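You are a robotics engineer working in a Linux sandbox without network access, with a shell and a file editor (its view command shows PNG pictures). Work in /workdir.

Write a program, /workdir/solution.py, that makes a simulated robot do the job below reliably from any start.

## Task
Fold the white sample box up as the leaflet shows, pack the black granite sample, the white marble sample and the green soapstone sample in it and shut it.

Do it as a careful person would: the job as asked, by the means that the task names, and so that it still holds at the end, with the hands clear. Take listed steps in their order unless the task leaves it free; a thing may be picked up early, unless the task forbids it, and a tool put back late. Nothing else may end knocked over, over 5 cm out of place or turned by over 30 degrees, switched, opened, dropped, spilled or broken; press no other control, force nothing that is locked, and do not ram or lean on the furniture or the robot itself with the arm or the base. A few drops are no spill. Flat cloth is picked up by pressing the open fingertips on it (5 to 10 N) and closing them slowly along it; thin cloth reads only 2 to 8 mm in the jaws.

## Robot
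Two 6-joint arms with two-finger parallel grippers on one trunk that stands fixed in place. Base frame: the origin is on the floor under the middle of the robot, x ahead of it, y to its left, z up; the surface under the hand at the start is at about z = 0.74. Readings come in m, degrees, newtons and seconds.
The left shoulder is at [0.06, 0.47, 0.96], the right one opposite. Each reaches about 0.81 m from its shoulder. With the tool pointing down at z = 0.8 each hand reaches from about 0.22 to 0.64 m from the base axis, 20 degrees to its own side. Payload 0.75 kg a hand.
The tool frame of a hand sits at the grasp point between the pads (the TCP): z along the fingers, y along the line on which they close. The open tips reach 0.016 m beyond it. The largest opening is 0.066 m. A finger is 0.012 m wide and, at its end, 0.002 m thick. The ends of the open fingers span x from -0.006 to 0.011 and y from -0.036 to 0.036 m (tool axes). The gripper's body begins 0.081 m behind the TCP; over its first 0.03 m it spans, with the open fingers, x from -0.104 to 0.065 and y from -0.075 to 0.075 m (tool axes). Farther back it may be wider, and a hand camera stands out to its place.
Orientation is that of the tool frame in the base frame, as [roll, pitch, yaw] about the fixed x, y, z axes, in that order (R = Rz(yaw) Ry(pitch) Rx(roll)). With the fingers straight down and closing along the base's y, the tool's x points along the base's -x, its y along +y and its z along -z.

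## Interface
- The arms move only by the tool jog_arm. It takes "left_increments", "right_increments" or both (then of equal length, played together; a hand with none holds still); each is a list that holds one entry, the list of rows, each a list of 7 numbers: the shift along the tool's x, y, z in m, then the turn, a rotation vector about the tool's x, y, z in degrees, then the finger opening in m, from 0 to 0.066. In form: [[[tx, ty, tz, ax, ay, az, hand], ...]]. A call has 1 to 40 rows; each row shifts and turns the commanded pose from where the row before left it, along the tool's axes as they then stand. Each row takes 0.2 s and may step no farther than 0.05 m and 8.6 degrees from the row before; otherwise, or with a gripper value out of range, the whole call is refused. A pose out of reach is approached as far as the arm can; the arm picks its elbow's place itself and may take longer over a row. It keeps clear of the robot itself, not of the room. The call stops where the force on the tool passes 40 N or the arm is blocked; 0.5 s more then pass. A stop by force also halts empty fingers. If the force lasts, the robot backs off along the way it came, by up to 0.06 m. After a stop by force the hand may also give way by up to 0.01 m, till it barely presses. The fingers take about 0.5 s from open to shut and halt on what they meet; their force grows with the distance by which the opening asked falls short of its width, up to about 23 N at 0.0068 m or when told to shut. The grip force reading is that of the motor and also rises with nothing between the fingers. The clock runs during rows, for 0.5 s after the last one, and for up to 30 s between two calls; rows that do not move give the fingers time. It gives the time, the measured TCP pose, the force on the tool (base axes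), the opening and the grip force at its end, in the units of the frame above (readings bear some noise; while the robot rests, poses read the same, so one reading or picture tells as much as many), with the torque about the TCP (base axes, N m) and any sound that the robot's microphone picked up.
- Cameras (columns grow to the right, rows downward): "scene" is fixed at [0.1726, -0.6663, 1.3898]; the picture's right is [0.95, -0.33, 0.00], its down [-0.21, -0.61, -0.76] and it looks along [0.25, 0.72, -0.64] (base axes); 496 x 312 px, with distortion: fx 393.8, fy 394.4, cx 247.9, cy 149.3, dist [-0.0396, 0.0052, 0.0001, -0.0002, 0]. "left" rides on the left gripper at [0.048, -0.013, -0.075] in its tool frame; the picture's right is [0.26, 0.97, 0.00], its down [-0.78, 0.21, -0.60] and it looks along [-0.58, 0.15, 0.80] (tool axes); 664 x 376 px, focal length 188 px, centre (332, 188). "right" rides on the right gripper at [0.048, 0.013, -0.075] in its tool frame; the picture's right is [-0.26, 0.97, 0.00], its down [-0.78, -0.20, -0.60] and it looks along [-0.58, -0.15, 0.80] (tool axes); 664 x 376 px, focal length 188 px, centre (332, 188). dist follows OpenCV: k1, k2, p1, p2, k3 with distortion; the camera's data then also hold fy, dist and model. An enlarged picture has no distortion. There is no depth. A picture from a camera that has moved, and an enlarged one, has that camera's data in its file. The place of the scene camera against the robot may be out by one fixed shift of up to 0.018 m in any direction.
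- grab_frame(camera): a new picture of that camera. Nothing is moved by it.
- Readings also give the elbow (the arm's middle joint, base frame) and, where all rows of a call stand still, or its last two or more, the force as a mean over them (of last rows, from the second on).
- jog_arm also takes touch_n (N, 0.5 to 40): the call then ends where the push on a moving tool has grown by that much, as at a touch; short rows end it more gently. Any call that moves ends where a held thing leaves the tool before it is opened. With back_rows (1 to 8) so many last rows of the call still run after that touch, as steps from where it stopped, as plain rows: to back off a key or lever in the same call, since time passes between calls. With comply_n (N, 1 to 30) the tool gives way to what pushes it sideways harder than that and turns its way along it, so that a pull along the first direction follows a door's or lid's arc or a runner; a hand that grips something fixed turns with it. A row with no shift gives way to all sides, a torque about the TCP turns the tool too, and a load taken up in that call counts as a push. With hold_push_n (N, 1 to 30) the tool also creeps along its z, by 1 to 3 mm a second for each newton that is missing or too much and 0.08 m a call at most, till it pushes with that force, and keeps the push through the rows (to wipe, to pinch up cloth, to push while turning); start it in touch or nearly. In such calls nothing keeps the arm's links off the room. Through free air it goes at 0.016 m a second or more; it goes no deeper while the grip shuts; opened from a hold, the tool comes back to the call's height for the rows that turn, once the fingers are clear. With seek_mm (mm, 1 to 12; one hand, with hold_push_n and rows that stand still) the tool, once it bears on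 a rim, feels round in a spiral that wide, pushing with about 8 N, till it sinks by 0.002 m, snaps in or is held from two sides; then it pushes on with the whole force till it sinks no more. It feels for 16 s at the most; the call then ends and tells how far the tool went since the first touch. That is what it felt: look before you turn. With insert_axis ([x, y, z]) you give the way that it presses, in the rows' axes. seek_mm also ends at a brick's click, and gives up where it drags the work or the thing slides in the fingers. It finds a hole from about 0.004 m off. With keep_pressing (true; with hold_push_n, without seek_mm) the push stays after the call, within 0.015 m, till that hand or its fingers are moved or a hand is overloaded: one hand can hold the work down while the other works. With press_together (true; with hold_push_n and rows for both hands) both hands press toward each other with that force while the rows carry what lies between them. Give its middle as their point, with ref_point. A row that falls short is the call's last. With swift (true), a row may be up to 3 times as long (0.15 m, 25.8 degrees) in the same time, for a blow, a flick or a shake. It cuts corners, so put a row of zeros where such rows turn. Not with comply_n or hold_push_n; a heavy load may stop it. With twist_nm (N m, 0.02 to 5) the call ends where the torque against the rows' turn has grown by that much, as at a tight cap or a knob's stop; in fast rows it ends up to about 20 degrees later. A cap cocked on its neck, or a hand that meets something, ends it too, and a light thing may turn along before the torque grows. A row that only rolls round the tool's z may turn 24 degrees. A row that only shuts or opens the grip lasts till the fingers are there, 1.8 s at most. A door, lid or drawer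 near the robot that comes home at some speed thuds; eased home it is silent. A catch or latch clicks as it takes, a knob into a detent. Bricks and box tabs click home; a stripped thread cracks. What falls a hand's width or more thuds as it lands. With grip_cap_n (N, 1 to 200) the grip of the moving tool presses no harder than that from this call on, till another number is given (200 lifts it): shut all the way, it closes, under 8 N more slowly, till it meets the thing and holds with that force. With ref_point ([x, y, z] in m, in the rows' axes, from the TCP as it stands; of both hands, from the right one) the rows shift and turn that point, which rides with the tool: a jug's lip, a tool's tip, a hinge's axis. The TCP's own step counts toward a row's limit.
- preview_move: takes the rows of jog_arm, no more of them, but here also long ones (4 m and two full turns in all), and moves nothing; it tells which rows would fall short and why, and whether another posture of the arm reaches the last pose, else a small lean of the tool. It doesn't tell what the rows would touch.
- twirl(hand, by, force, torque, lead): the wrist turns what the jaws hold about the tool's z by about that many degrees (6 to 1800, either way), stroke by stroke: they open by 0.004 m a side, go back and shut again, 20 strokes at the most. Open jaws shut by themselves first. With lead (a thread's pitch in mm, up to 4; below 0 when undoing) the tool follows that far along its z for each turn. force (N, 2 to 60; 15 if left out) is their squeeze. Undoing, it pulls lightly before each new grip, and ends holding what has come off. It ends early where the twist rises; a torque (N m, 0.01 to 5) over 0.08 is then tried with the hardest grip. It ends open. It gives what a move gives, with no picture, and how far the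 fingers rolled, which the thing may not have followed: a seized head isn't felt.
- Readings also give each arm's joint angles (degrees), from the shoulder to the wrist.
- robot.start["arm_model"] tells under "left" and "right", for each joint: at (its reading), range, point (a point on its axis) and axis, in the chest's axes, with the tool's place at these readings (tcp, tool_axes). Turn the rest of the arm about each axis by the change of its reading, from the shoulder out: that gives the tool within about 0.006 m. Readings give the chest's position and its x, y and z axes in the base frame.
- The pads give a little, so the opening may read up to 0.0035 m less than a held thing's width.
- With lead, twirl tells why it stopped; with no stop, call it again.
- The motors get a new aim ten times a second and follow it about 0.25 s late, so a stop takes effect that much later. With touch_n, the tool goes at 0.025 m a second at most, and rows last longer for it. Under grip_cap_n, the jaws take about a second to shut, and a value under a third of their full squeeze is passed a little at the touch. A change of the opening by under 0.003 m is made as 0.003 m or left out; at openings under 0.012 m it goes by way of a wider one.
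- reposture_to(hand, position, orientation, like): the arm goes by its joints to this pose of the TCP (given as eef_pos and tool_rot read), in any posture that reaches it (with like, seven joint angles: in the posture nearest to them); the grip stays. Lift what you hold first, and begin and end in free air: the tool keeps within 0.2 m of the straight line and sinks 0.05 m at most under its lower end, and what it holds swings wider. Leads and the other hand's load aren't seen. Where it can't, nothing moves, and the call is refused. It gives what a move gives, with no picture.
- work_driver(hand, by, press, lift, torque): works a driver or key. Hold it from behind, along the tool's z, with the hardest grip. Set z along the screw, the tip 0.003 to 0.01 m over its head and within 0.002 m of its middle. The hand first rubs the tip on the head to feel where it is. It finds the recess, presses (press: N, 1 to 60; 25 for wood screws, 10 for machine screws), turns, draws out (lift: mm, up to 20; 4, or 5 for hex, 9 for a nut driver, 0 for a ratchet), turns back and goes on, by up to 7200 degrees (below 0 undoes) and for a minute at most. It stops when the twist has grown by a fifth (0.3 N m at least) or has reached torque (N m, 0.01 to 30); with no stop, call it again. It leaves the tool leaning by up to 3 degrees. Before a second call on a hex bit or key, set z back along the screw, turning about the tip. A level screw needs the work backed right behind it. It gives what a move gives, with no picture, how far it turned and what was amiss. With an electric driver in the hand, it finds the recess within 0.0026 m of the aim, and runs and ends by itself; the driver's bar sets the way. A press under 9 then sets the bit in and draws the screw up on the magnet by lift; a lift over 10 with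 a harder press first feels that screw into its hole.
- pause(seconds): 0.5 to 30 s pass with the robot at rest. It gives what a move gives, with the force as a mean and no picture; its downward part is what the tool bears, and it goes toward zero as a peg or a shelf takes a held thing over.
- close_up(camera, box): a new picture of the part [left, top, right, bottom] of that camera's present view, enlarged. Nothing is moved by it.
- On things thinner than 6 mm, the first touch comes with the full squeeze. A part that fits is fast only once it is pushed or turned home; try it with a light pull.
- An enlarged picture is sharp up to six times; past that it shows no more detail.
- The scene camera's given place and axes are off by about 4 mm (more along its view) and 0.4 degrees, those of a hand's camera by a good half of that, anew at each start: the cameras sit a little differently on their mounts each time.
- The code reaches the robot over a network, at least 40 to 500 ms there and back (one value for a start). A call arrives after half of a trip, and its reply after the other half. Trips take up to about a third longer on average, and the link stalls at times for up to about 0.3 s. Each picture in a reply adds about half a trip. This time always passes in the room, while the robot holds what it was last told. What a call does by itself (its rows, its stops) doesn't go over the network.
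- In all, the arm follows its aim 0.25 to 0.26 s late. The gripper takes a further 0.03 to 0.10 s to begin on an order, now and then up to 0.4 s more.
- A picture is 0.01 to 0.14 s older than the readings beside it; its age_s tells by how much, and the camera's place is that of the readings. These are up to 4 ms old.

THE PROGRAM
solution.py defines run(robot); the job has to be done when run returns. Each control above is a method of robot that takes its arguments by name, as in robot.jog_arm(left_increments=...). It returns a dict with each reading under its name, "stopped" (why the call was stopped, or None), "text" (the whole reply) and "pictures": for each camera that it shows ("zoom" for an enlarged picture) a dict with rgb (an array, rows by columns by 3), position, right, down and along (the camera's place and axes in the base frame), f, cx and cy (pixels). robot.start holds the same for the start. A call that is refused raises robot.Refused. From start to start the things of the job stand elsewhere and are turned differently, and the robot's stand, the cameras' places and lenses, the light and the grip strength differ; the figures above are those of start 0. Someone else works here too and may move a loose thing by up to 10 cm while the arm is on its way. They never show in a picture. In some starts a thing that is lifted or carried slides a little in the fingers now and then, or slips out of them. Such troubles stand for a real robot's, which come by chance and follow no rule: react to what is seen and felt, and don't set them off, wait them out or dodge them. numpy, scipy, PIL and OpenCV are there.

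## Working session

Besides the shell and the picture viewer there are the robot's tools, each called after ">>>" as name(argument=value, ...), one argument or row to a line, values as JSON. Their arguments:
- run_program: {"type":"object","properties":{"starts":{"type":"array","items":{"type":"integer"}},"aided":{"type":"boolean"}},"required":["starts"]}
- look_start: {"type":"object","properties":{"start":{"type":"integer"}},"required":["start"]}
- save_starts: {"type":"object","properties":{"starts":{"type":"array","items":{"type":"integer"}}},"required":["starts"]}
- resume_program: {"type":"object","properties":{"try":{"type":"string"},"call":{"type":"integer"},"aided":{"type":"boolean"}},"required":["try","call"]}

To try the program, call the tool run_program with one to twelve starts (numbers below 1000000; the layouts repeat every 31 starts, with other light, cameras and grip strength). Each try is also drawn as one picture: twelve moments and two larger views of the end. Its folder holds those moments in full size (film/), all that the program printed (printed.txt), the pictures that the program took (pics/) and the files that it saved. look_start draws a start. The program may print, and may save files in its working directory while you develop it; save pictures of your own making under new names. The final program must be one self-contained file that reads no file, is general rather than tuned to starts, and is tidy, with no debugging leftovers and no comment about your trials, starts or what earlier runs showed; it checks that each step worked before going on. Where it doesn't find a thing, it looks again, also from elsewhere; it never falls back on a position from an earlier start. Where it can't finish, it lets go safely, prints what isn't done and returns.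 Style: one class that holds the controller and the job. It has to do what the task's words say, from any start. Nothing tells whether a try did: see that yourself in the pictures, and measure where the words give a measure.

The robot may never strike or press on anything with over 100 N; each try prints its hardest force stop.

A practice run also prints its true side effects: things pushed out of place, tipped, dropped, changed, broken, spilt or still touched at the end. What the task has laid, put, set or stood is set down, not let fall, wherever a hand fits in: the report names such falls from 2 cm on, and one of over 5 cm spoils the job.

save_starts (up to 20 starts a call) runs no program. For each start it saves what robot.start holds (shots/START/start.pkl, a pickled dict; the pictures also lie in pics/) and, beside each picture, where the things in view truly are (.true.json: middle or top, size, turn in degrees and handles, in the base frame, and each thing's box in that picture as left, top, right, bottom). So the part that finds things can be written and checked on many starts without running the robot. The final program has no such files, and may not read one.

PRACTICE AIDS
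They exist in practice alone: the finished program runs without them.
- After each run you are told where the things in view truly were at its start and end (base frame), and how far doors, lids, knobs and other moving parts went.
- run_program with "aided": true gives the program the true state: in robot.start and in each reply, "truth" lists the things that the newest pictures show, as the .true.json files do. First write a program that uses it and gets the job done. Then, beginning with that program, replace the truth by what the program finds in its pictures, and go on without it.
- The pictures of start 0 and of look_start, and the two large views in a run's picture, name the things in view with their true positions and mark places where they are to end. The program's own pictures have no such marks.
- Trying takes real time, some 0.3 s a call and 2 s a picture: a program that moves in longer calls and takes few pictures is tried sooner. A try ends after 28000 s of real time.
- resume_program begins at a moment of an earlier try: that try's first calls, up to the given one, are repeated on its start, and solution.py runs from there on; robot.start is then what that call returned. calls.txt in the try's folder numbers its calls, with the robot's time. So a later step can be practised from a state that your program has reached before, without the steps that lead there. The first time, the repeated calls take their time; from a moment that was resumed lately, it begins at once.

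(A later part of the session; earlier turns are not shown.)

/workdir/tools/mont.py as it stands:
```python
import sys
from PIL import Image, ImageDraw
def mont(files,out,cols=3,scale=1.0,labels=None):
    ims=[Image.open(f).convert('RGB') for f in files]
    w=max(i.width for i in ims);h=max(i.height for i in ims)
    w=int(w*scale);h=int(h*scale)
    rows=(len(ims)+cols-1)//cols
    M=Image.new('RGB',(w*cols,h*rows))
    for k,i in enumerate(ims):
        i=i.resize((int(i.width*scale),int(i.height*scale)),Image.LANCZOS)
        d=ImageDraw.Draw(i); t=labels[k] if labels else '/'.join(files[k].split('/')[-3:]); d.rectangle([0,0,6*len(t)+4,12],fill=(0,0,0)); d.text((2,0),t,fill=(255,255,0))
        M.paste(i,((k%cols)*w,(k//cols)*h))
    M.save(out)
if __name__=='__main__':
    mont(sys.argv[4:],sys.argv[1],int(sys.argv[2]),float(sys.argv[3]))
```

>>> run_program(
  starts=[29],
  aided=true,
)

```text
start 29: the program ran to its end; ended at 66 s after 39 calls; force stops 0; side effects: sample box is still touched; picture: runs/011_start29/film.png
truly, at the start (base frame, m): white sample box middle [0.468, 0.083, 0.741], turned 179.0 degrees; black granite sample middle [0.573, 0.327, 0.749], turned -72.0 degrees; white sample box inside top [0.468, 0.081, 0.743], turned 179.0 degrees; white marble sample middle [0.449, 0.303, 0.749], turned -132.0 degrees; green soapstone sample middle [0.413, -0.293, 0.749], turned -92.0 degrees; white sample box right back ear middle [0.332, -0.008, 0.741], turned to 0.0 degrees (shut 90.0, open 0.0); white sample box right lid wing middle [0.341, -0.101, 0.741], turned to 0.0 degrees (shut 90.0, open 0.0); white sample box back wall middle [0.466, -0.011, 0.741], turned to -0.0 degrees (shut 90.0, open 0.0);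 white sample box lid middle [0.464, -0.1, 0.741], turned to -0.0 degrees (shut 90.0, open 0.0); white sample box right side middle [0.334, 0.085, 0.741], turned to 0.0 degrees (shut 90.0, open 0.0); white sample box lid flap middle [0.463, -0.185, 0.741], turned to 0.0 degrees (shut 90.0, open 0.0); white sample box inner wall middle [0.471, 0.228, 0.741], turned to 0.0 degrees (shut 90.0, open 0.0); white sample box wall top middle [0.47, 0.203, 0.741], turned to -0.0 degrees (shut 90.0, open 0.0); white sample box front wall middle [0.47, 0.177, 0.741], turned to -0.0 degrees (shut 90.0, open 0.0); white sample box right front ear middle [0.336, 0.182, 0.741], turned to -0.0 degrees (shut 90.0, open 0.0); white sample box left lid wing middle [0.588, -0.106, 0.741], turned to 0.0 degrees (shut 90.0, open 0.0)
truly, at the end (base frame, m): white sample box middle [0.472, 0.085, 0.742], turned 178.0 degrees; black granite sample middle [0.573, 0.327, 0.749], turned -72.0 degrees; white sample box inside top [0.472, 0.083, 0.743], turned 178.0 degrees; white marble sample middle [0.449, 0.303, 0.749], turned -132.0 degrees; green soapstone sample middle [0.413, -0.293, 0.749], turned -92.0 degrees; white sample box back wall middle [0.47, -0.009, 0.741], turned to 0.0 degrees (shut 90.0, open 0.0); white sample box right side middle [0.338, 0.089, 0.742], turned to 1.0 degrees (shut 90.0, open 0.0); white sample box right front ear middle [0.341, 0.186, 0.742], turned to -0.0 degrees (shut 90.0, open 0.0); white sample box right back ear middle [0.336, -0.005, 0.742], turned to 0.8 degrees (shut 90.0, open 0.0); white sample box lid middle [0.467, -0.098, 0.742], turned to 0.0 degrees (shut 90.0, open 0.0); white sample box right lid wing middle [0.343, -0.097, 0.742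], turned to 0.0 degrees (shut 90.0, open 0.0); white sample box left back ear middle [0.603, -0.012, 0.742], turned to 1.1 degrees (shut 90.0, open 0.0); white sample box front wall middle [0.475, 0.179, 0.742], turned to -0.0 degrees (shut 90.0, open 0.0); white sample box left side middle [0.606, 0.081, 0.742], turned to 0.0 degrees (shut 90.0, open 0.0); white sample box wall top middle [0.476, 0.205, 0.742], turned to -0.0 degrees (shut 90.0, open 0.0); white sample box left lid wing middle [0.591, -0.104, 0.742], turned to 0.0 degrees (shut 90.0, open 0.0)
truly, parts that move: white sample box right back ear turns from 90 (shut) to 0 (open) degrees: 0 at the start, 0 to 0.8 on the way, 0.8 at the end; white sample box right lid wing turns from 90 (shut) to 0 (open) degrees: 0 at the start, 0 to 0 on the way, 0 at the end; white sample box back wall turns from 90 (shut) to 0 (open) degrees: -0 at the start, -0 to 1.1 on the way, 0 at the end; white sample box lid turns from 90 (shut) to 0 (open) degrees: -0 at the start, -0 to -0 on the way, 0 at the end; white sample box right side turns from 90 (shut) to 0 (open) degrees: 0 at the start, 0 to 3.5 on the way, 1 at the end; white sample box lid flap turns from 90 (shut) to 0 (open) degrees: 0 at the start, 0 to 0 on the way, -0 at the end; white sample box inner wall turns from 90 (shut) to 0 (open) degrees: 0 at the start, 0 to 0 on the way, -0 at the end; white sample box wall top turns from 90 (shut) to 0 (open) degrees: -0 at the start, -0 to -0 on the way, -0 at the end
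7  0.   1.5]
5 look left 186 182 [469.3  82.1 178.8] [ 0.3 -0.9  1.4  1.1 -3.2  1.2] shake [-0.1 -0.   0. ]
  fingers 36 36 [ 0.8  2.7 -1.1]
8 look right 259 250 [469.4  82.5 178.9] [-1.7 -0.3  0.3  4.5 -0.4  1.4] shake [-0. -0. -0.]
  fingers 36 36 [ 0.7  2.6 -1.3]
10 look right 151 147 [469.8  83.3 178.7] [-1.6 -0.1  0.1  4.6 -0.3  1.6] shake [-0.2 -0.2  0.1]
11 t26 above tip [32.7 61.9 12.3] miss [ 2.7  1.9 -2.7] F [8. 9. 3.] g 0.0 {} ([0.468, 0.083, 0.741], 179.0, 0)
12 t28 hold tip [33.  64.   4.7] miss [3.  4.  1.7] F [10. 11. 23.] g 0.0 {} 
  fingers 36 33 [-2.9 -0.1  1.4]
14 look left 172 170 [470.1  82.6 178.8] [ 0.4 -0.8  1.2  1.1 -3.1  1.4] shake [-0.4 -0.1  0. ]
18 t38 pre tip [135.4 -10.7  15.7] miss [ 0.4 -0.7 -0.6] F [ 1. -3. -1.] g 66.1 {} ([0.469, 0.084, 0.741], 179.0, 0)
21 t40 down tip [135.2  -9.   11.5] miss [0.2 1.  0.2] F [ 2. -3.  7.] g 66.1 {} 
22 t42 edge tip [126.1 -11.4  11.8] miss [ 0.5 -1.4  0.5] F [ 9. -8.  6.] g 66.1 {} 
23 t43 edge tip [122.7 -12.2  12.4] miss [-2.9 -2.2  0.6] F [ 7. -4. -3.] g 66.1 {'sideR': 0.7} ([0.471, 0.085, 0.741], 179.0, 0)
25 t45 a5 tip [122.1 -12.4  12.8] miss [-3.2 -2.4 -3.5] F [ 4.  2. -7.] g 66.1 {'sideR': 1.2} ([0.471, 0.085, 0.742], 178.0, 0)
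26 t46 a10 tip [122.1 -12.5  16.4] miss [-2.7 -2.5 -3.7] F [ 4.  2. -7.] g 66.1 {'back': 1.1, 'sideR': 3.5, 'back earR': 0.8, 'back earL': 1.1} ([0.472, 0.085, 0.743], 178.0, 1)
27 t48 a20 tip [109.2 -18.8  27.5] miss [-13.5  -8.8  -0.2] F [ 2. -0. -6.] g 66.1 {'sideR': 1.0, 'back earR': 0.8, 'back earL': 1.1} ([0.472, 0.085, 0.742], 178.0, 0)
29 t50 a30 tip [106.4 -18.1  33.6] miss [-13.1  -8.1  -1.2] F [ 2. -1. -6.] g 66.1 {'sideR': 1.0, 'back earR': 0.8, 'back earL': 1.1} 
30 t52 a45 tip [109.  -14.8  37.9] miss [-0.8 -4.8 -2.7] F [ 2. -2. -5.] g 66.1 {'sideR': 1.0, 'back earR': 0.8, 'back earL': 1.1} 
32 t54 a60 tip [ 99.2 -12.4  45.5] miss [-2.6 -2.4 -1.4] F [ 3. -2. -4.] g 66.1 {'sideR': 1.0, 'back earR': 0.8, 'back earL': 1.1} 
33 t56 a75 tip [ 89.5 -11.9  50.4] miss [-2.8 -1.9 -0.6] F [ 6. -8.  2.] g 66.1 {'sideR': 1.0, 'back earR': 0.8, 'back earL': 1.1} 
34 t57 a90 tip [ 79.2 -12.   51.2] miss [-2.8 -2.  -1.1] F [ 6. -8.  2.] g 66.1 {'sideR': 1.0, 'back earR': 0.8, 'back earL': 1.1} 
36 t60 off tip [133.8 -10.5  37.3] miss [-0.2 -0.5 -4. ] F [-6.  8. -4.] g 66.1 {'sideR': 1.0, 'back earR': 0.8, 'back earL': 1.1} 
39 t66 later tip [134.3 -10.8  37.5] miss [ 0.3 -0.8 -3.8] F [-5.  8. -3.] g 66.1 {'sideR': 1.0, 'back earR': 0.8, 'back earL': 1.1}
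```

```bash
cd /workdir; d=$(ls -d runs/* | tail -1); cat $d/printed.txt; python3 tools/mont.py view/a.png 3 1.0 $(ls $d/pics/*.png | tail -9)
```

```text
  fingers 36 36 [-2.9 -0.2  1.5]
3 look left 295 290 [469.2  82.1 178.9] [ 0.3 -0.7  1.   1.1 -2.8  1.2] shake [-0.  0. -0.]
  fingers 36 25 [-2.7  0.   1.5]
5 look left 186 182 [469.3  82.1 178.8] [ 0.3 -0.9  1.4  1.1 -3.2  1.2] shake [-0.1 -0.   0. ]
  fingers 36 36 [ 0.8  2.7 -1.1]
8 look right 259 250 [469.4  82.5 178.9] [-1.7 -0.3  0.3  4.5 -0.4  1.4] shake [-0. -0. -0.]
  fingers 36 36 [ 0.7  2.6 -1.3]
10 look right 151 147 [469.8  83.3 178.7] [-1.6 -0.1  0.1  4.6 -0.3  1.6] shake [-0.2 -0.2  0.1]
11 t26 above tip [32.7 61.9 12.3] miss [ 2.7  1.9 -2.7] F [8. 9. 3.] g 0.0 {} ([0.468, 0.083, 0.741], 179.0, 0)
12 t28 hold tip [33.  64.   4.7] miss [3.  4.  1.7] F [10. 11. 23.] g 0.0 {} 
  fingers 36 33 [-2.9 -0.1  1.4]
14 look left 172 170 [470.1  82.6 178.8] [ 0.4 -0.8  1.2  1.1 -3.1  1.4] shake [-0.4 -0.1  0. ]
18 t38 pre tip [135.4 -10.7  15.7] miss [ 0.4 -0.7 -0.6] F [ 1. -3. -1.] g 66.1 {} ([0.469, 0.084, 0.741], 179.0, 0)
21 t40 down tip [135.2  -9.   11.5] miss [0.2 1.  0.2] F [ 2. -3.  7.] g 66.1 {} 
22 t42 edge tip [126.1 -11.4  11.8] miss [ 0.5 -1.4  0.5] F [ 9. -8.  6.] g 66.1 {} 
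23 t43 edge tip [122.7 -12.2  12.4] miss [-2.9 -2.2  0.6] F [ 7. -4. -3.] g 66.1 {'sideR': 0.7} ([0.471, 0.085, 0.741], 179.0, 0)
25 t45 a5 tip [122.1 -12.4  12.8] miss [-3.2 -2.4 -3.5] F [ 4.  2. -7.] g 66.1 {'sideR': 1.2} ([0.471, 0.085, 0.742], 178.0, 0)
26 t46 a10 tip [122.1 -12.5  16.4] miss [-2.7 -2.5 -3.7] F [ 4.  2. -7.] g 66.1 {'back': 1.1, 'sideR': 3.5, 'back earR': 0.8, 'back earL': 1.1} ([0.472, 0.085, 0.743], 178.0, 1)
27 t48 a20 tip [109.2 -18.8  27.5] miss [-13.5  -8.8  -0.2] F [ 2. -0. -6.] g 66.1 {'sideR': 1.0, 'back earR': 0.8, 'back earL': 1.1} ([0.472, 0.085, 0.742], 178.0, 0)
29 t50 a30 tip [106.4 -18.1  33.6] miss [-13.1  -8.1  -1.2] F [ 2. -1. -6.] g 66.1 {'sideR': 1.0, 'back earR': 0.8, 'back earL': 1.1} 
30 t52 a45 tip [109.  -14.8  37.9] miss [-0.8 -4.8 -2.7] F [ 2. -2. -5.] g 66.1 {'sideR': 1.0, 'back earR': 0.8, 'back earL': 1.1} 
32 t54 a60 tip [ 99.2 -12.4  45.5] miss [-2.6 -2.4 -1.4] F [ 3. -2. -4.] g 66.1 {'sideR': 1.0, 'back earR': 0.8, 'back earL': 1.1} 
33 t56 a75 tip [ 89.5 -11.9  50.4] miss [-2.8 -1.9 -0.6] F [ 6. -8.  2.] g 66.1 {'sideR': 1.0, 'back earR': 0.8, 'back earL': 1.1} 
34 t57 a90 tip [ 79.2 -12.   51.2] miss [-2.8 -2.  -1.1] F [ 6. -8.  2.] g 66.1 {'sideR': 1.0, 'back earR': 0.8, 'back earL': 1.1} 
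36 t60 off tip [133.8 -10.5  37.3] miss [-0.2 -0.5 -4. ] F [-6.  8. -4.] g 66.1 {'sideR': 1.0, 'back earR': 0.8, 'back earL': 1.1} 
39 t66 later tip [134.3 -10.8  37.5] miss [ 0.3 -0.8 -3.8] F [-5.  8. -3.] g 66.1 {'sideR': 1.0, 'back earR': 0.8, 'back earL': 1.1} 
```

View /workdir/view/a.png

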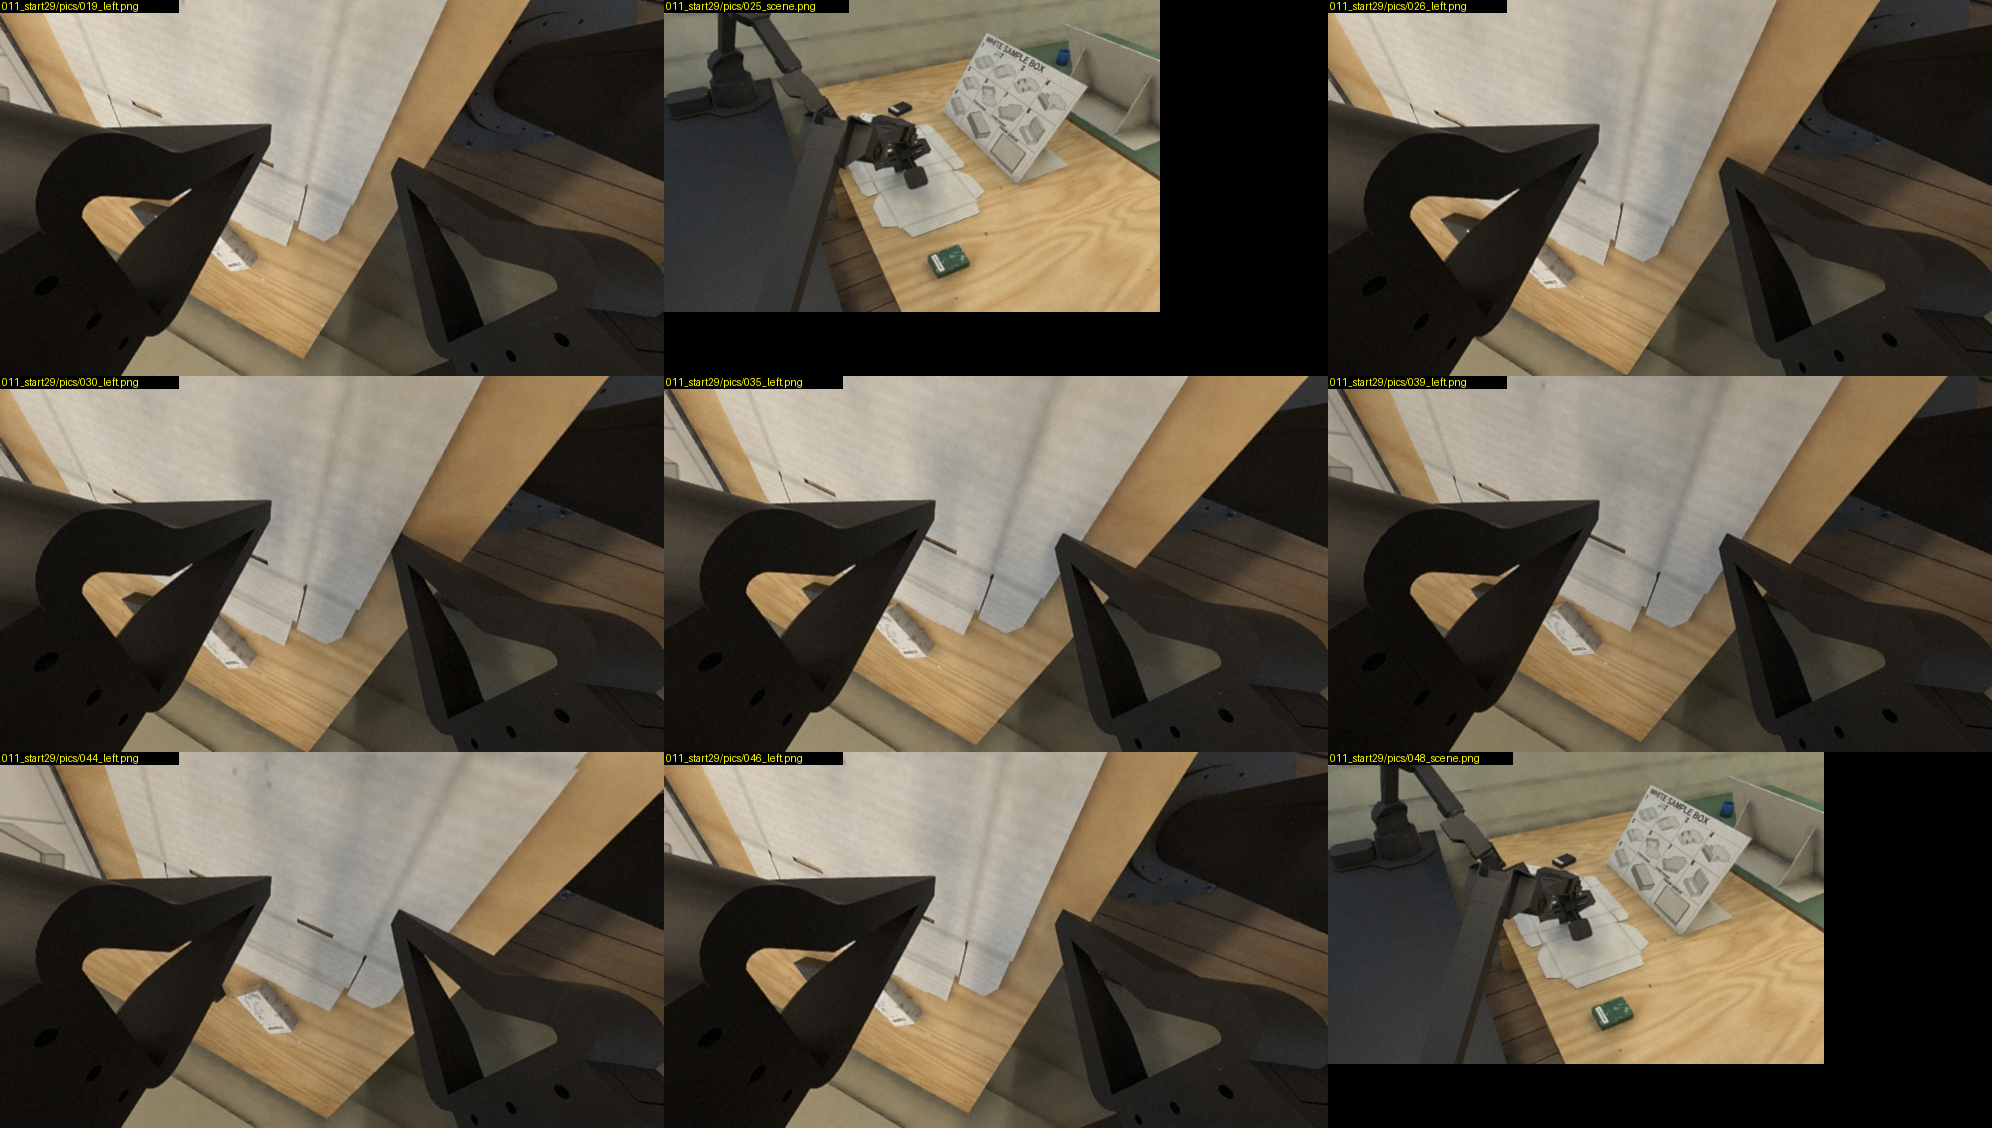

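```bash
cd /workdir; ls; wc -l src/*.py tools/*.py
```

```text
__pycache__
pics
runs
shots
solution.py
src
start0
tools
view
  121 src/00_head.py
  175 src/10_arm.py
  267 src/20_see.py
    9 src/30_plan.py
   19 tools/a1.py
   39 tools/a2.py
   39 tools/a3.py
   61 tools/dev.py
   27 tools/e1.py
   26 tools/e2.py
   30 tools/e3.py
   27 tools/fake.py
   36 tools/kin.py
   15 tools/mont.py
   80 tools/vis.py
   39 tools/x1.py
 1010 total
```

```bash
cd /workdir; cat src/00_head.py src/10_arm.py
```

```text
"""Folds a roll-end mailer box from its flat blank, packs three stone samples in it and shuts it."""

import cv2
import numpy as np
from scipy.spatial.transform import Rotation

MM = 0.001
DEG = np.pi / 180
TABLE = 0.74
CARD = 3 * MM
HANDS = ("left", "right")
EX, EY, EZ = np.eye(3)

# The arms: links, joint stiffness (N m / rad) and the half width of each joint's friction band.
MIRROR = {"left": -1.0, "right": 1.0}
UPPER_ARM, UPPER_ARM_BEND, FOREARM, WRIST_TO_TCP = 0.30585, 11.23 * DEG, 0.3, 0.1998
JOINTS = [0, 1, 3, 4, 5, 6]
STIFFNESS = np.array([60.0, 280.0, 230.0, 15.0, 40.0, 10.0])
FRICTION_BAND = np.array([0.3, 0.7, 0.45, 0.2, 0.15, 0.3]) * DEG
OPEN = 0.066
TIP = np.array([4.5, 0.0, 16.0]) * MM
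MOUNT = {"left": ([47.7, -12.65, -75.0], [-31.16, -24.0, 72.44]),
         "right": ([47.7, 12.65, -75.0], [-25.68, -33.39, 100.79])}

# The blank in mm, lying flat: x along the box, y toward the lid. R is the side at +x, L the side at -x.
# Each panel: parent, a point of its crease, the crease's axis, its outline and which edges of that are not cut.
PANELS = {
    "base": (None, (0, 0), (1, 0), [(-111.5, -71.5), (111.5, -71.5), (111.5, 71.5), (-111.5, 71.5)], (0, 1, 2, 3)),
    "front": ("base", (0, -71.5), (-1, 0),
              [(-111.5, -71.5), (111.5, -71.5), (113, -76), (113, -116.5), (-113, -116.5), (-113, -76)], (0, 3)),
    "top": ("front", (0, -116.5), (-1, 0),
            [(-108.6, -116.5), (108.6, -116.5), (108.6, -123.4), (-108.6, -123.4)], (0, 2)),
    "inner": ("top", (0, -123.4), (-1, 0),
              [(-108.6, -123.4), (108.6, -123.4), (106, -166.5), (79, -166.5), (77, -169.5), (46, -169.5),
               (44, -166.5), (-44, -166.5), (-46, -169.5), (-77, -169.5), (-79, -166.5), (-106, -166.5)], (0,)),
    "back": ("base", (0, 71.5), (1, 0), [(-111.5, 71.5), (111.5, 71.5), (111.5, 116.6), (-111.5, 116.6)], (0, 2)),
    "lid": ("back", (0, 116.6), (1, 0),
            [(-107.3, 116.6), (107.3, 116.6), (107.3, 249.8), (-107.3, 249.8)], (0, 1, 2, 3)),
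    "flap": ("lid", (0, 249.8), (1, 0), [(-102.3, 249.8), (102.3, 249.8), (90.8, 286.3), (-90.8, 286.3)], (0,)),
}
for _end, _s in (("R", 1), ("L", -1)):
    for _name, _parent, _pivot, _axis, _outline, _uncut in (
            ("side", "base", (111.5, 0), (0, -_s),
             [(111.5, 68.2), (111.5, -68.2), (156.6, -68.2), (156.6, 68.2)], (0, 1, 3)),
            ("front ear", "side" + _end, (135, -68.2), (-1, 0),
             [(114.9, -68.2), (154.8, -68.2), (154.8, -105.5), (144.8, -126), (114.9, -126)], (0,)),
            ("back ear", "side" + _end, (135, 68.2), (1, 0),
             [(114.9, 68.2), (154.8, 68.2), (154.8, 100.5), (145, 119.5), (114.9, 119.5)], (0,)),
            ("wing", "lid", (107.3, 183), (0, -_s),
             [(107.3, 242.7), (107.3, 122.5), (114.5, 124), (120.3, 128), (127, 135), (135, 147), (143.7, 163),
              (143.7, 228)], (0,))):
        PANELS[_name + _end] = (_parent, (_s * _pivot[0], _pivot[1]), _axis,
                                [(_s * x, y) for x, y in _outline], _uncut)
NAMES = list(PANELS)
SLOT = (43.5, 80.0, -67.7, -62.7)

# Where the estimated quantities lie in the state vector.
ARM_AT = {"left": 0, "right": 15}     # six joint offsets, camera shift, camera turn, shift of the stand
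SCENE_AT, SHAKE_AT, BOX_AT, FOLD_AT = 30, 36, 42, 45
STATE_SIZE = FOLD_AT + len(NAMES)


def turn(vector):
    """The rotation matrix of a rotation vector."""
    return cv2.Rodrigues(np.array(vector, float))[0]


def turn_vector(matrix):
    return Rotation.from_matrix(matrix).as_rotvec()


def frame(axes=np.eye(3), origin=(0, 0, 0)):
    pose = np.eye(4)
    pose[:3, :3], pose[:3, 3] = axes, origin
    return pose


def carry(pose, points):
    """Points given in a frame, in that frame's parent."""
    return np.asarray(points) @ pose[:3, :3].T + pose[:3, 3]


def unit(vector):
    return np.asarray(vector, float) / (np.linalg.norm(vector, axis=-1, keepdims=True) + 1e-12)


def between(a, b, share):
    """The pose a share of the way from a to b."""
    return frame(a[:3, :3] @ turn(share * turn_vector(a[:3, :3].T @ b[:3, :3])),
                 a[:3, 3] + share * (b[:3, 3] - a[:3, 3]))


def sample(image, pixels):
    return cv2.remap(image, pixels[..., 0].astype("f4"), pixels[..., 1].astype("f4"), cv2.INTER_LINEAR,
                     borderMode=cv2.BORDER_REPLICATE)


class Job:
    """The controller of both arms, the estimate of the box, and the steps of the job."""

    def __init__(self, robot):
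        self.robot = robot
        start = robot.start
        self.shoulder = {h: np.array(start["arm_model"][h]["point"][1]) + start["chest position"] for h in HANDS}
        self.limits = np.array(start["arm_model"]["left"]["range"])[JOINTS] * DEG
        self.state = np.zeros(STATE_SIZE)
        arm = [1.5 * DEG] * 6 + [3 * MM] * 3 + [0.3 * DEG] * 3 + [1 * MM] * 3
        self.cov = np.diag(np.square(2 * arm + [10 * MM] * 3 + [0.4 * DEG] * 3 + [0] * (STATE_SIZE - SHAKE_AT)))
        self.joints, self.reply = {}, None
        self.note(start)
        self.command = {h: self.read_pose(start, h) for h in HANDS}
        self.gap = {h: OPEN for h in HANDS}
        self.heading = {h: np.zeros(6) for h in HANDS}
        self.goal = {h: self.joints[h].copy() for h in HANDS}
        self.load = {h: np.zeros(6) for h in HANDS}
        self.band = {h: np.c_[np.zeros(6), FRICTION_BAND] for h in HANDS}
        self.band_cov = {h: np.array([np.diag([(0.4 * DEG) ** 2, (0.4 * w) ** 2]) for w in FRICTION_BAND])
                         for h in HANDS}
        self.seen_at = {h: self.joints[h].copy() for h in HANDS}
        self.edges = self.model_edges()

    # ---------------------------------------------------------------- the arms

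    def chain(self, hand, q):
        """The tool's pose at these joint angles, with a point on each joint's axis and the axis."""
        s = MIRROR[hand]
        waist = turn(EZ * s * q[0])
        fore = waist @ turn(EY * (q[1] + q[2] - np.pi / 2))
        rolled = fore @ turn(EX * s * q[3])
        last = rolled @ turn(EY * q[4]) @ turn(EX * s * q[5])
        shoulder = self.shoulder[hand]
        elbow = shoulder + UPPER_ARM * (waist @ turn(EY * (q[1] + UPPER_ARM_BEND)))[:, 2]
        wrist = elbow + FOREARM * fore[:, 0]
        pose = frame(np.c_[-last[:, 2], last[:, 1], last[:, 0]], wrist + WRIST_TO_TCP * last[:, 0])
        return (pose, np.array([shoulder, shoulder, elbow, wrist, wrist, wrist]),
                np.array([s * EZ, waist[:, 1], waist[:, 1], s * fore[:, 0], rolled[:, 1], s * last[:, 0]]))

    def solve(self, hand, poses):
        """The joint angles of one or many tool poses, and by how much they keep inside the joints' ranges."""
        s = MIRROR[hand]
        wrist = poses[..., :3, 3] - WRIST_TO_TCP * poses[..., :3, 2] - self.shoulder[hand]
        azimuth = np.arctan2(wrist[..., 1], wrist[..., 0])
        out, up = np.hypot(wrist[..., 0], wrist[..., 1]), wrist[..., 2]
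        span = np.hypot(out, up)
        rise = np.arctan2(up, out)
        at_shoulder = np.arccos(np.clip((span ** 2 + UPPER_ARM ** 2 - FOREARM ** 2) / (2 * span * UPPER_ARM), -1, 1))
        at_wrist = np.arccos(np.clip((span ** 2 + FOREARM ** 2 - UPPER_ARM ** 2) / (2 * span * FOREARM), -1, 1))
        lean, dip = np.pi / 2 - rise - at_shoulder - UPPER_ARM_BEND, at_wrist - rise
        ca, sa, cd, sd = np.cos(azimuth), np.sin(azimuth), np.cos(dip), np.sin(dip)
        fore = np.stack([np.stack([ca * cd, sa * cd, -sd], -1), np.stack([-sa, ca, 0 * ca], -1),
                         np.stack([ca * sd, sa * sd, cd], -1)], -2)
        m = fore @ poses[..., :3, :3]
        q = np.stack([s * azimuth, lean, dip - lean + np.pi / 2, s * np.arctan2(m[..., 1, 2], -m[..., 2, 2]),
                      np.arccos(np.clip(m[..., 0, 2], -1, 1)), s * np.arctan2(m[..., 0, 1], -m[..., 0, 0])], -1)
        room = np.minimum(q - self.limits[:, 0], self.limits[:, 1] - q).min(-1)
        return q, np.minimum(room, np.minimum(at_shoulder + at_wrist - 12 * DEG, q[..., 4] - 12 * DEG))

    @staticmethod
    def read_pose(reply, hand):
        return frame(Rotation.from_euler("xyz", reply[hand + "_tool_rot"], degrees=True).as_matrix(),
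                     reply[hand + "_eef_pos"])

    def note(self, reply):
        self.reply = reply
        for hand in HANDS:
            self.joints[hand] = self.solve(hand, self.read_pose(reply, hand))[0]

    def true_chain(self, hand, q=None):
        """As chain, for the joint readings q, corrected by what the pictures have shown."""
        own = self.state[ARM_AT[hand]:]
        pose, points, axes = self.chain(hand, (self.joints[hand] if q is None else q) + own[:6])
        pose[:3, 3] += own[12:15]
        return pose, points + own[12:15], axes

    def tool(self, hand):
        return self.true_chain(hand)[0]

    def readings_for(self, hand, poses):
        """The joint readings at which the tool truly has these poses, and the room left in the joints."""
        own = self.state[ARM_AT[hand]:]
        shifted = np.array(poses)
        shifted[..., :3, 3] -= own[12:15]
        q, room = self.solve(hand, shifted)
        return q - own[:6], room

    def force(self, hand):
        return np.array(self.reply[hand + "_wrist_force"])

    def opening(self, hand):
        return self.reply[hand + "_finger_gap"]

    def waypoints(self, hand, poses, step, push=None):
        """Joint goals and joint loads, one per row, along true poses; the last rows are short, so as not to overshoot."""
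        here = self.true_chain(hand, self.goal[hand])[0]
        path = []
        for pose in poses:
            swing = np.linalg.norm(turn_vector(here[:3, :3].T @ pose[:3, :3]))
            length = max(np.linalg.norm(pose[:3, 3] - here[:3, 3]), swing * min(0.22, step / (2.5 * DEG)))
            count = int(np.ceil(max(length / step, swing / (6.5 * DEG), 1e-3)))
            shares = list(np.arange(1, count + 1) / count)
            if pose is poses[-1] and length / count > 6 * MM:
                shares[-1:] = [1 - 0.4 / count, 1 - 0.1 / count, 1]
            path += [between(here, pose, share) for share in shares]
            here = pose
        q, room = self.readings_for(hand, np.array(path))
        if room.min() < 0 or np.abs(np.diff(np.vstack([self.goal[hand], q]), axis=0)).max() > 60 * DEG:
            raise RuntimeError(f"the {hand} hand cannot reach along its way")
        loads = np.zeros_like(q)
        if push is not None:
            for k, angles in enumerate(q):
                pose, points, axes = self.chain(hand, angles)
                loads[k] = np.cross(axes, carry(pose, TIP) - points) @ push / STIFFNESS
        return list(zip(q, loads))

    def rows_for(self, hand, points, gap):
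        """Rows that lead each joint by its friction band and load, so that it arrives at its goal."""
        rows, last = [], np.where(self.load[hand] == 0, self.joints[hand], self.goal[hand])
        for q, load in points:
            moved = np.abs(q - last) > 0.04 * DEG
            self.heading[hand] = np.where(moved, np.sign(q - last), self.heading[hand])
            last = np.where(moved, q, last)
            lead = self.band[hand][:, 0] + self.heading[hand] * self.band[hand][:, 1]
            wanted = np.clip(q + lead + load, self.limits[:, 0] + DEG, self.limits[:, 1] - DEG)
            pose, before = self.chain(hand, wanted)[0], self.command[hand]
            count = int(np.ceil(max(np.linalg.norm(pose[:3, 3] - before[:3, 3]) / 0.048, 1e-3,
                                    np.linalg.norm(turn_vector(before[:3, :3].T @ pose[:3, :3])) / (8.4 * DEG))))
            for k in range(count):
                after = between(before, pose, (k + 1) / count)
                step = np.linalg.inv(self.command[hand]) @ after
                rows.append([*map(float, step[:3, 3]), *map(float, turn_vector(step[:3, :3]) / DEG), float(gap)])
                self.command[hand] = after
            self.goal[hand], self.load[hand] = q, load
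        return rows

    def play(self, rows, **options):
        """Sends rows for one or both hands. Tells whether all were played; if not, starts afresh from the readings."""
        length = max(len(r) for r in rows.values())
        rows = {h: r + [[0.0] * 6 + r[-1][6:]] * (length - len(r)) for h, r in rows.items()}
        for first in range(0, length, 40):
            reply = self.robot.jog_arm(**{h + "_increments": [r[first:first + 40]] for h, r in rows.items()},
                                       **options)
            self.note(reply)
            if reply["stopped"] or "out of reach" in reply["text"]:
                for hand in rows:
                    self.command[hand], self.goal[hand] = self.read_pose(reply, hand), self.joints[hand].copy()
                    self.load[hand] = np.zeros(6)
                return False
        return True

    def learn_friction(self, hand, before):
        """After a move through free air: how far each moving joint came to rest behind its command."""
        trail = self.solve(hand, self.command[hand])[0] - self.joints[hand]
        travel = self.joints[hand] - before
        for j in range(6):
            cov = self.band_cov[hand][j]
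            cov[0, 0] += (0.004 * np.linalg.norm(travel[1:5])) ** 2 + (0.03 * DEG) ** 2
            if travel[j] * self.heading[hand][j] > 0.15 * DEG:
                row = np.array([1.0, self.heading[hand][j]])
                gain = cov @ row / (row @ cov @ row + (0.15 * DEG) ** 2)
                self.band[hand][j] += gain * np.clip(trail[j] - row @ self.band[hand][j], -DEG, DEG)
                self.band[hand][j, 1] = max(self.band[hand][j, 1], 0.0)
                cov -= np.outer(gain, row @ cov)

    def move(self, hand, poses, step=0.03, gap=None, push=None, free=False, **options):
        """Takes the tool along true poses. push is a force for the tips to exert; free says that nothing is touched."""
        return self.move_both({hand: poses}, step, {hand: gap}, {hand: push}, free, **options)

    def move_both(self, paths, step=0.03, gaps=None, pushes=None, free=False, **options):
        rows, before = {}, dict(self.joints)
        points = {h: self.waypoints(h, list(np.reshape(p, (-1, 4, 4))), step, (pushes or {}).get(h))
                  for h, p in paths.items()}
        for hand in paths:
            if (gaps or {}).get(hand) is not None:
                self.gap[hand] = gaps[hand]
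            rows[hand] = self.rows_for(hand, points[hand], self.gap[hand])
        done = self.play(rows, **options)
        if done and free:
            for hand in paths:
                self.learn_friction(hand, before[hand])
        return done

    def miss(self, hand, pose):
        """From where the tips would be in this pose to where they are."""
        return carry(self.tool(hand), TIP) - carry(pose, TIP)

    def settle(self, hand, pose, within=1 * MM):
        """Brings the tips exactly to a pose in free air."""
        for _ in range(3):
            if np.linalg.norm(self.miss(hand, pose)) < within:
                break
            self.move(hand, pose, 0.006, free=True)

    def set_gap(self, hand, gap, **options):
        self.gap[hand] = gap
        return self.play({hand: [[0.0] * 6 + [float(gap)]]}, **options)
```

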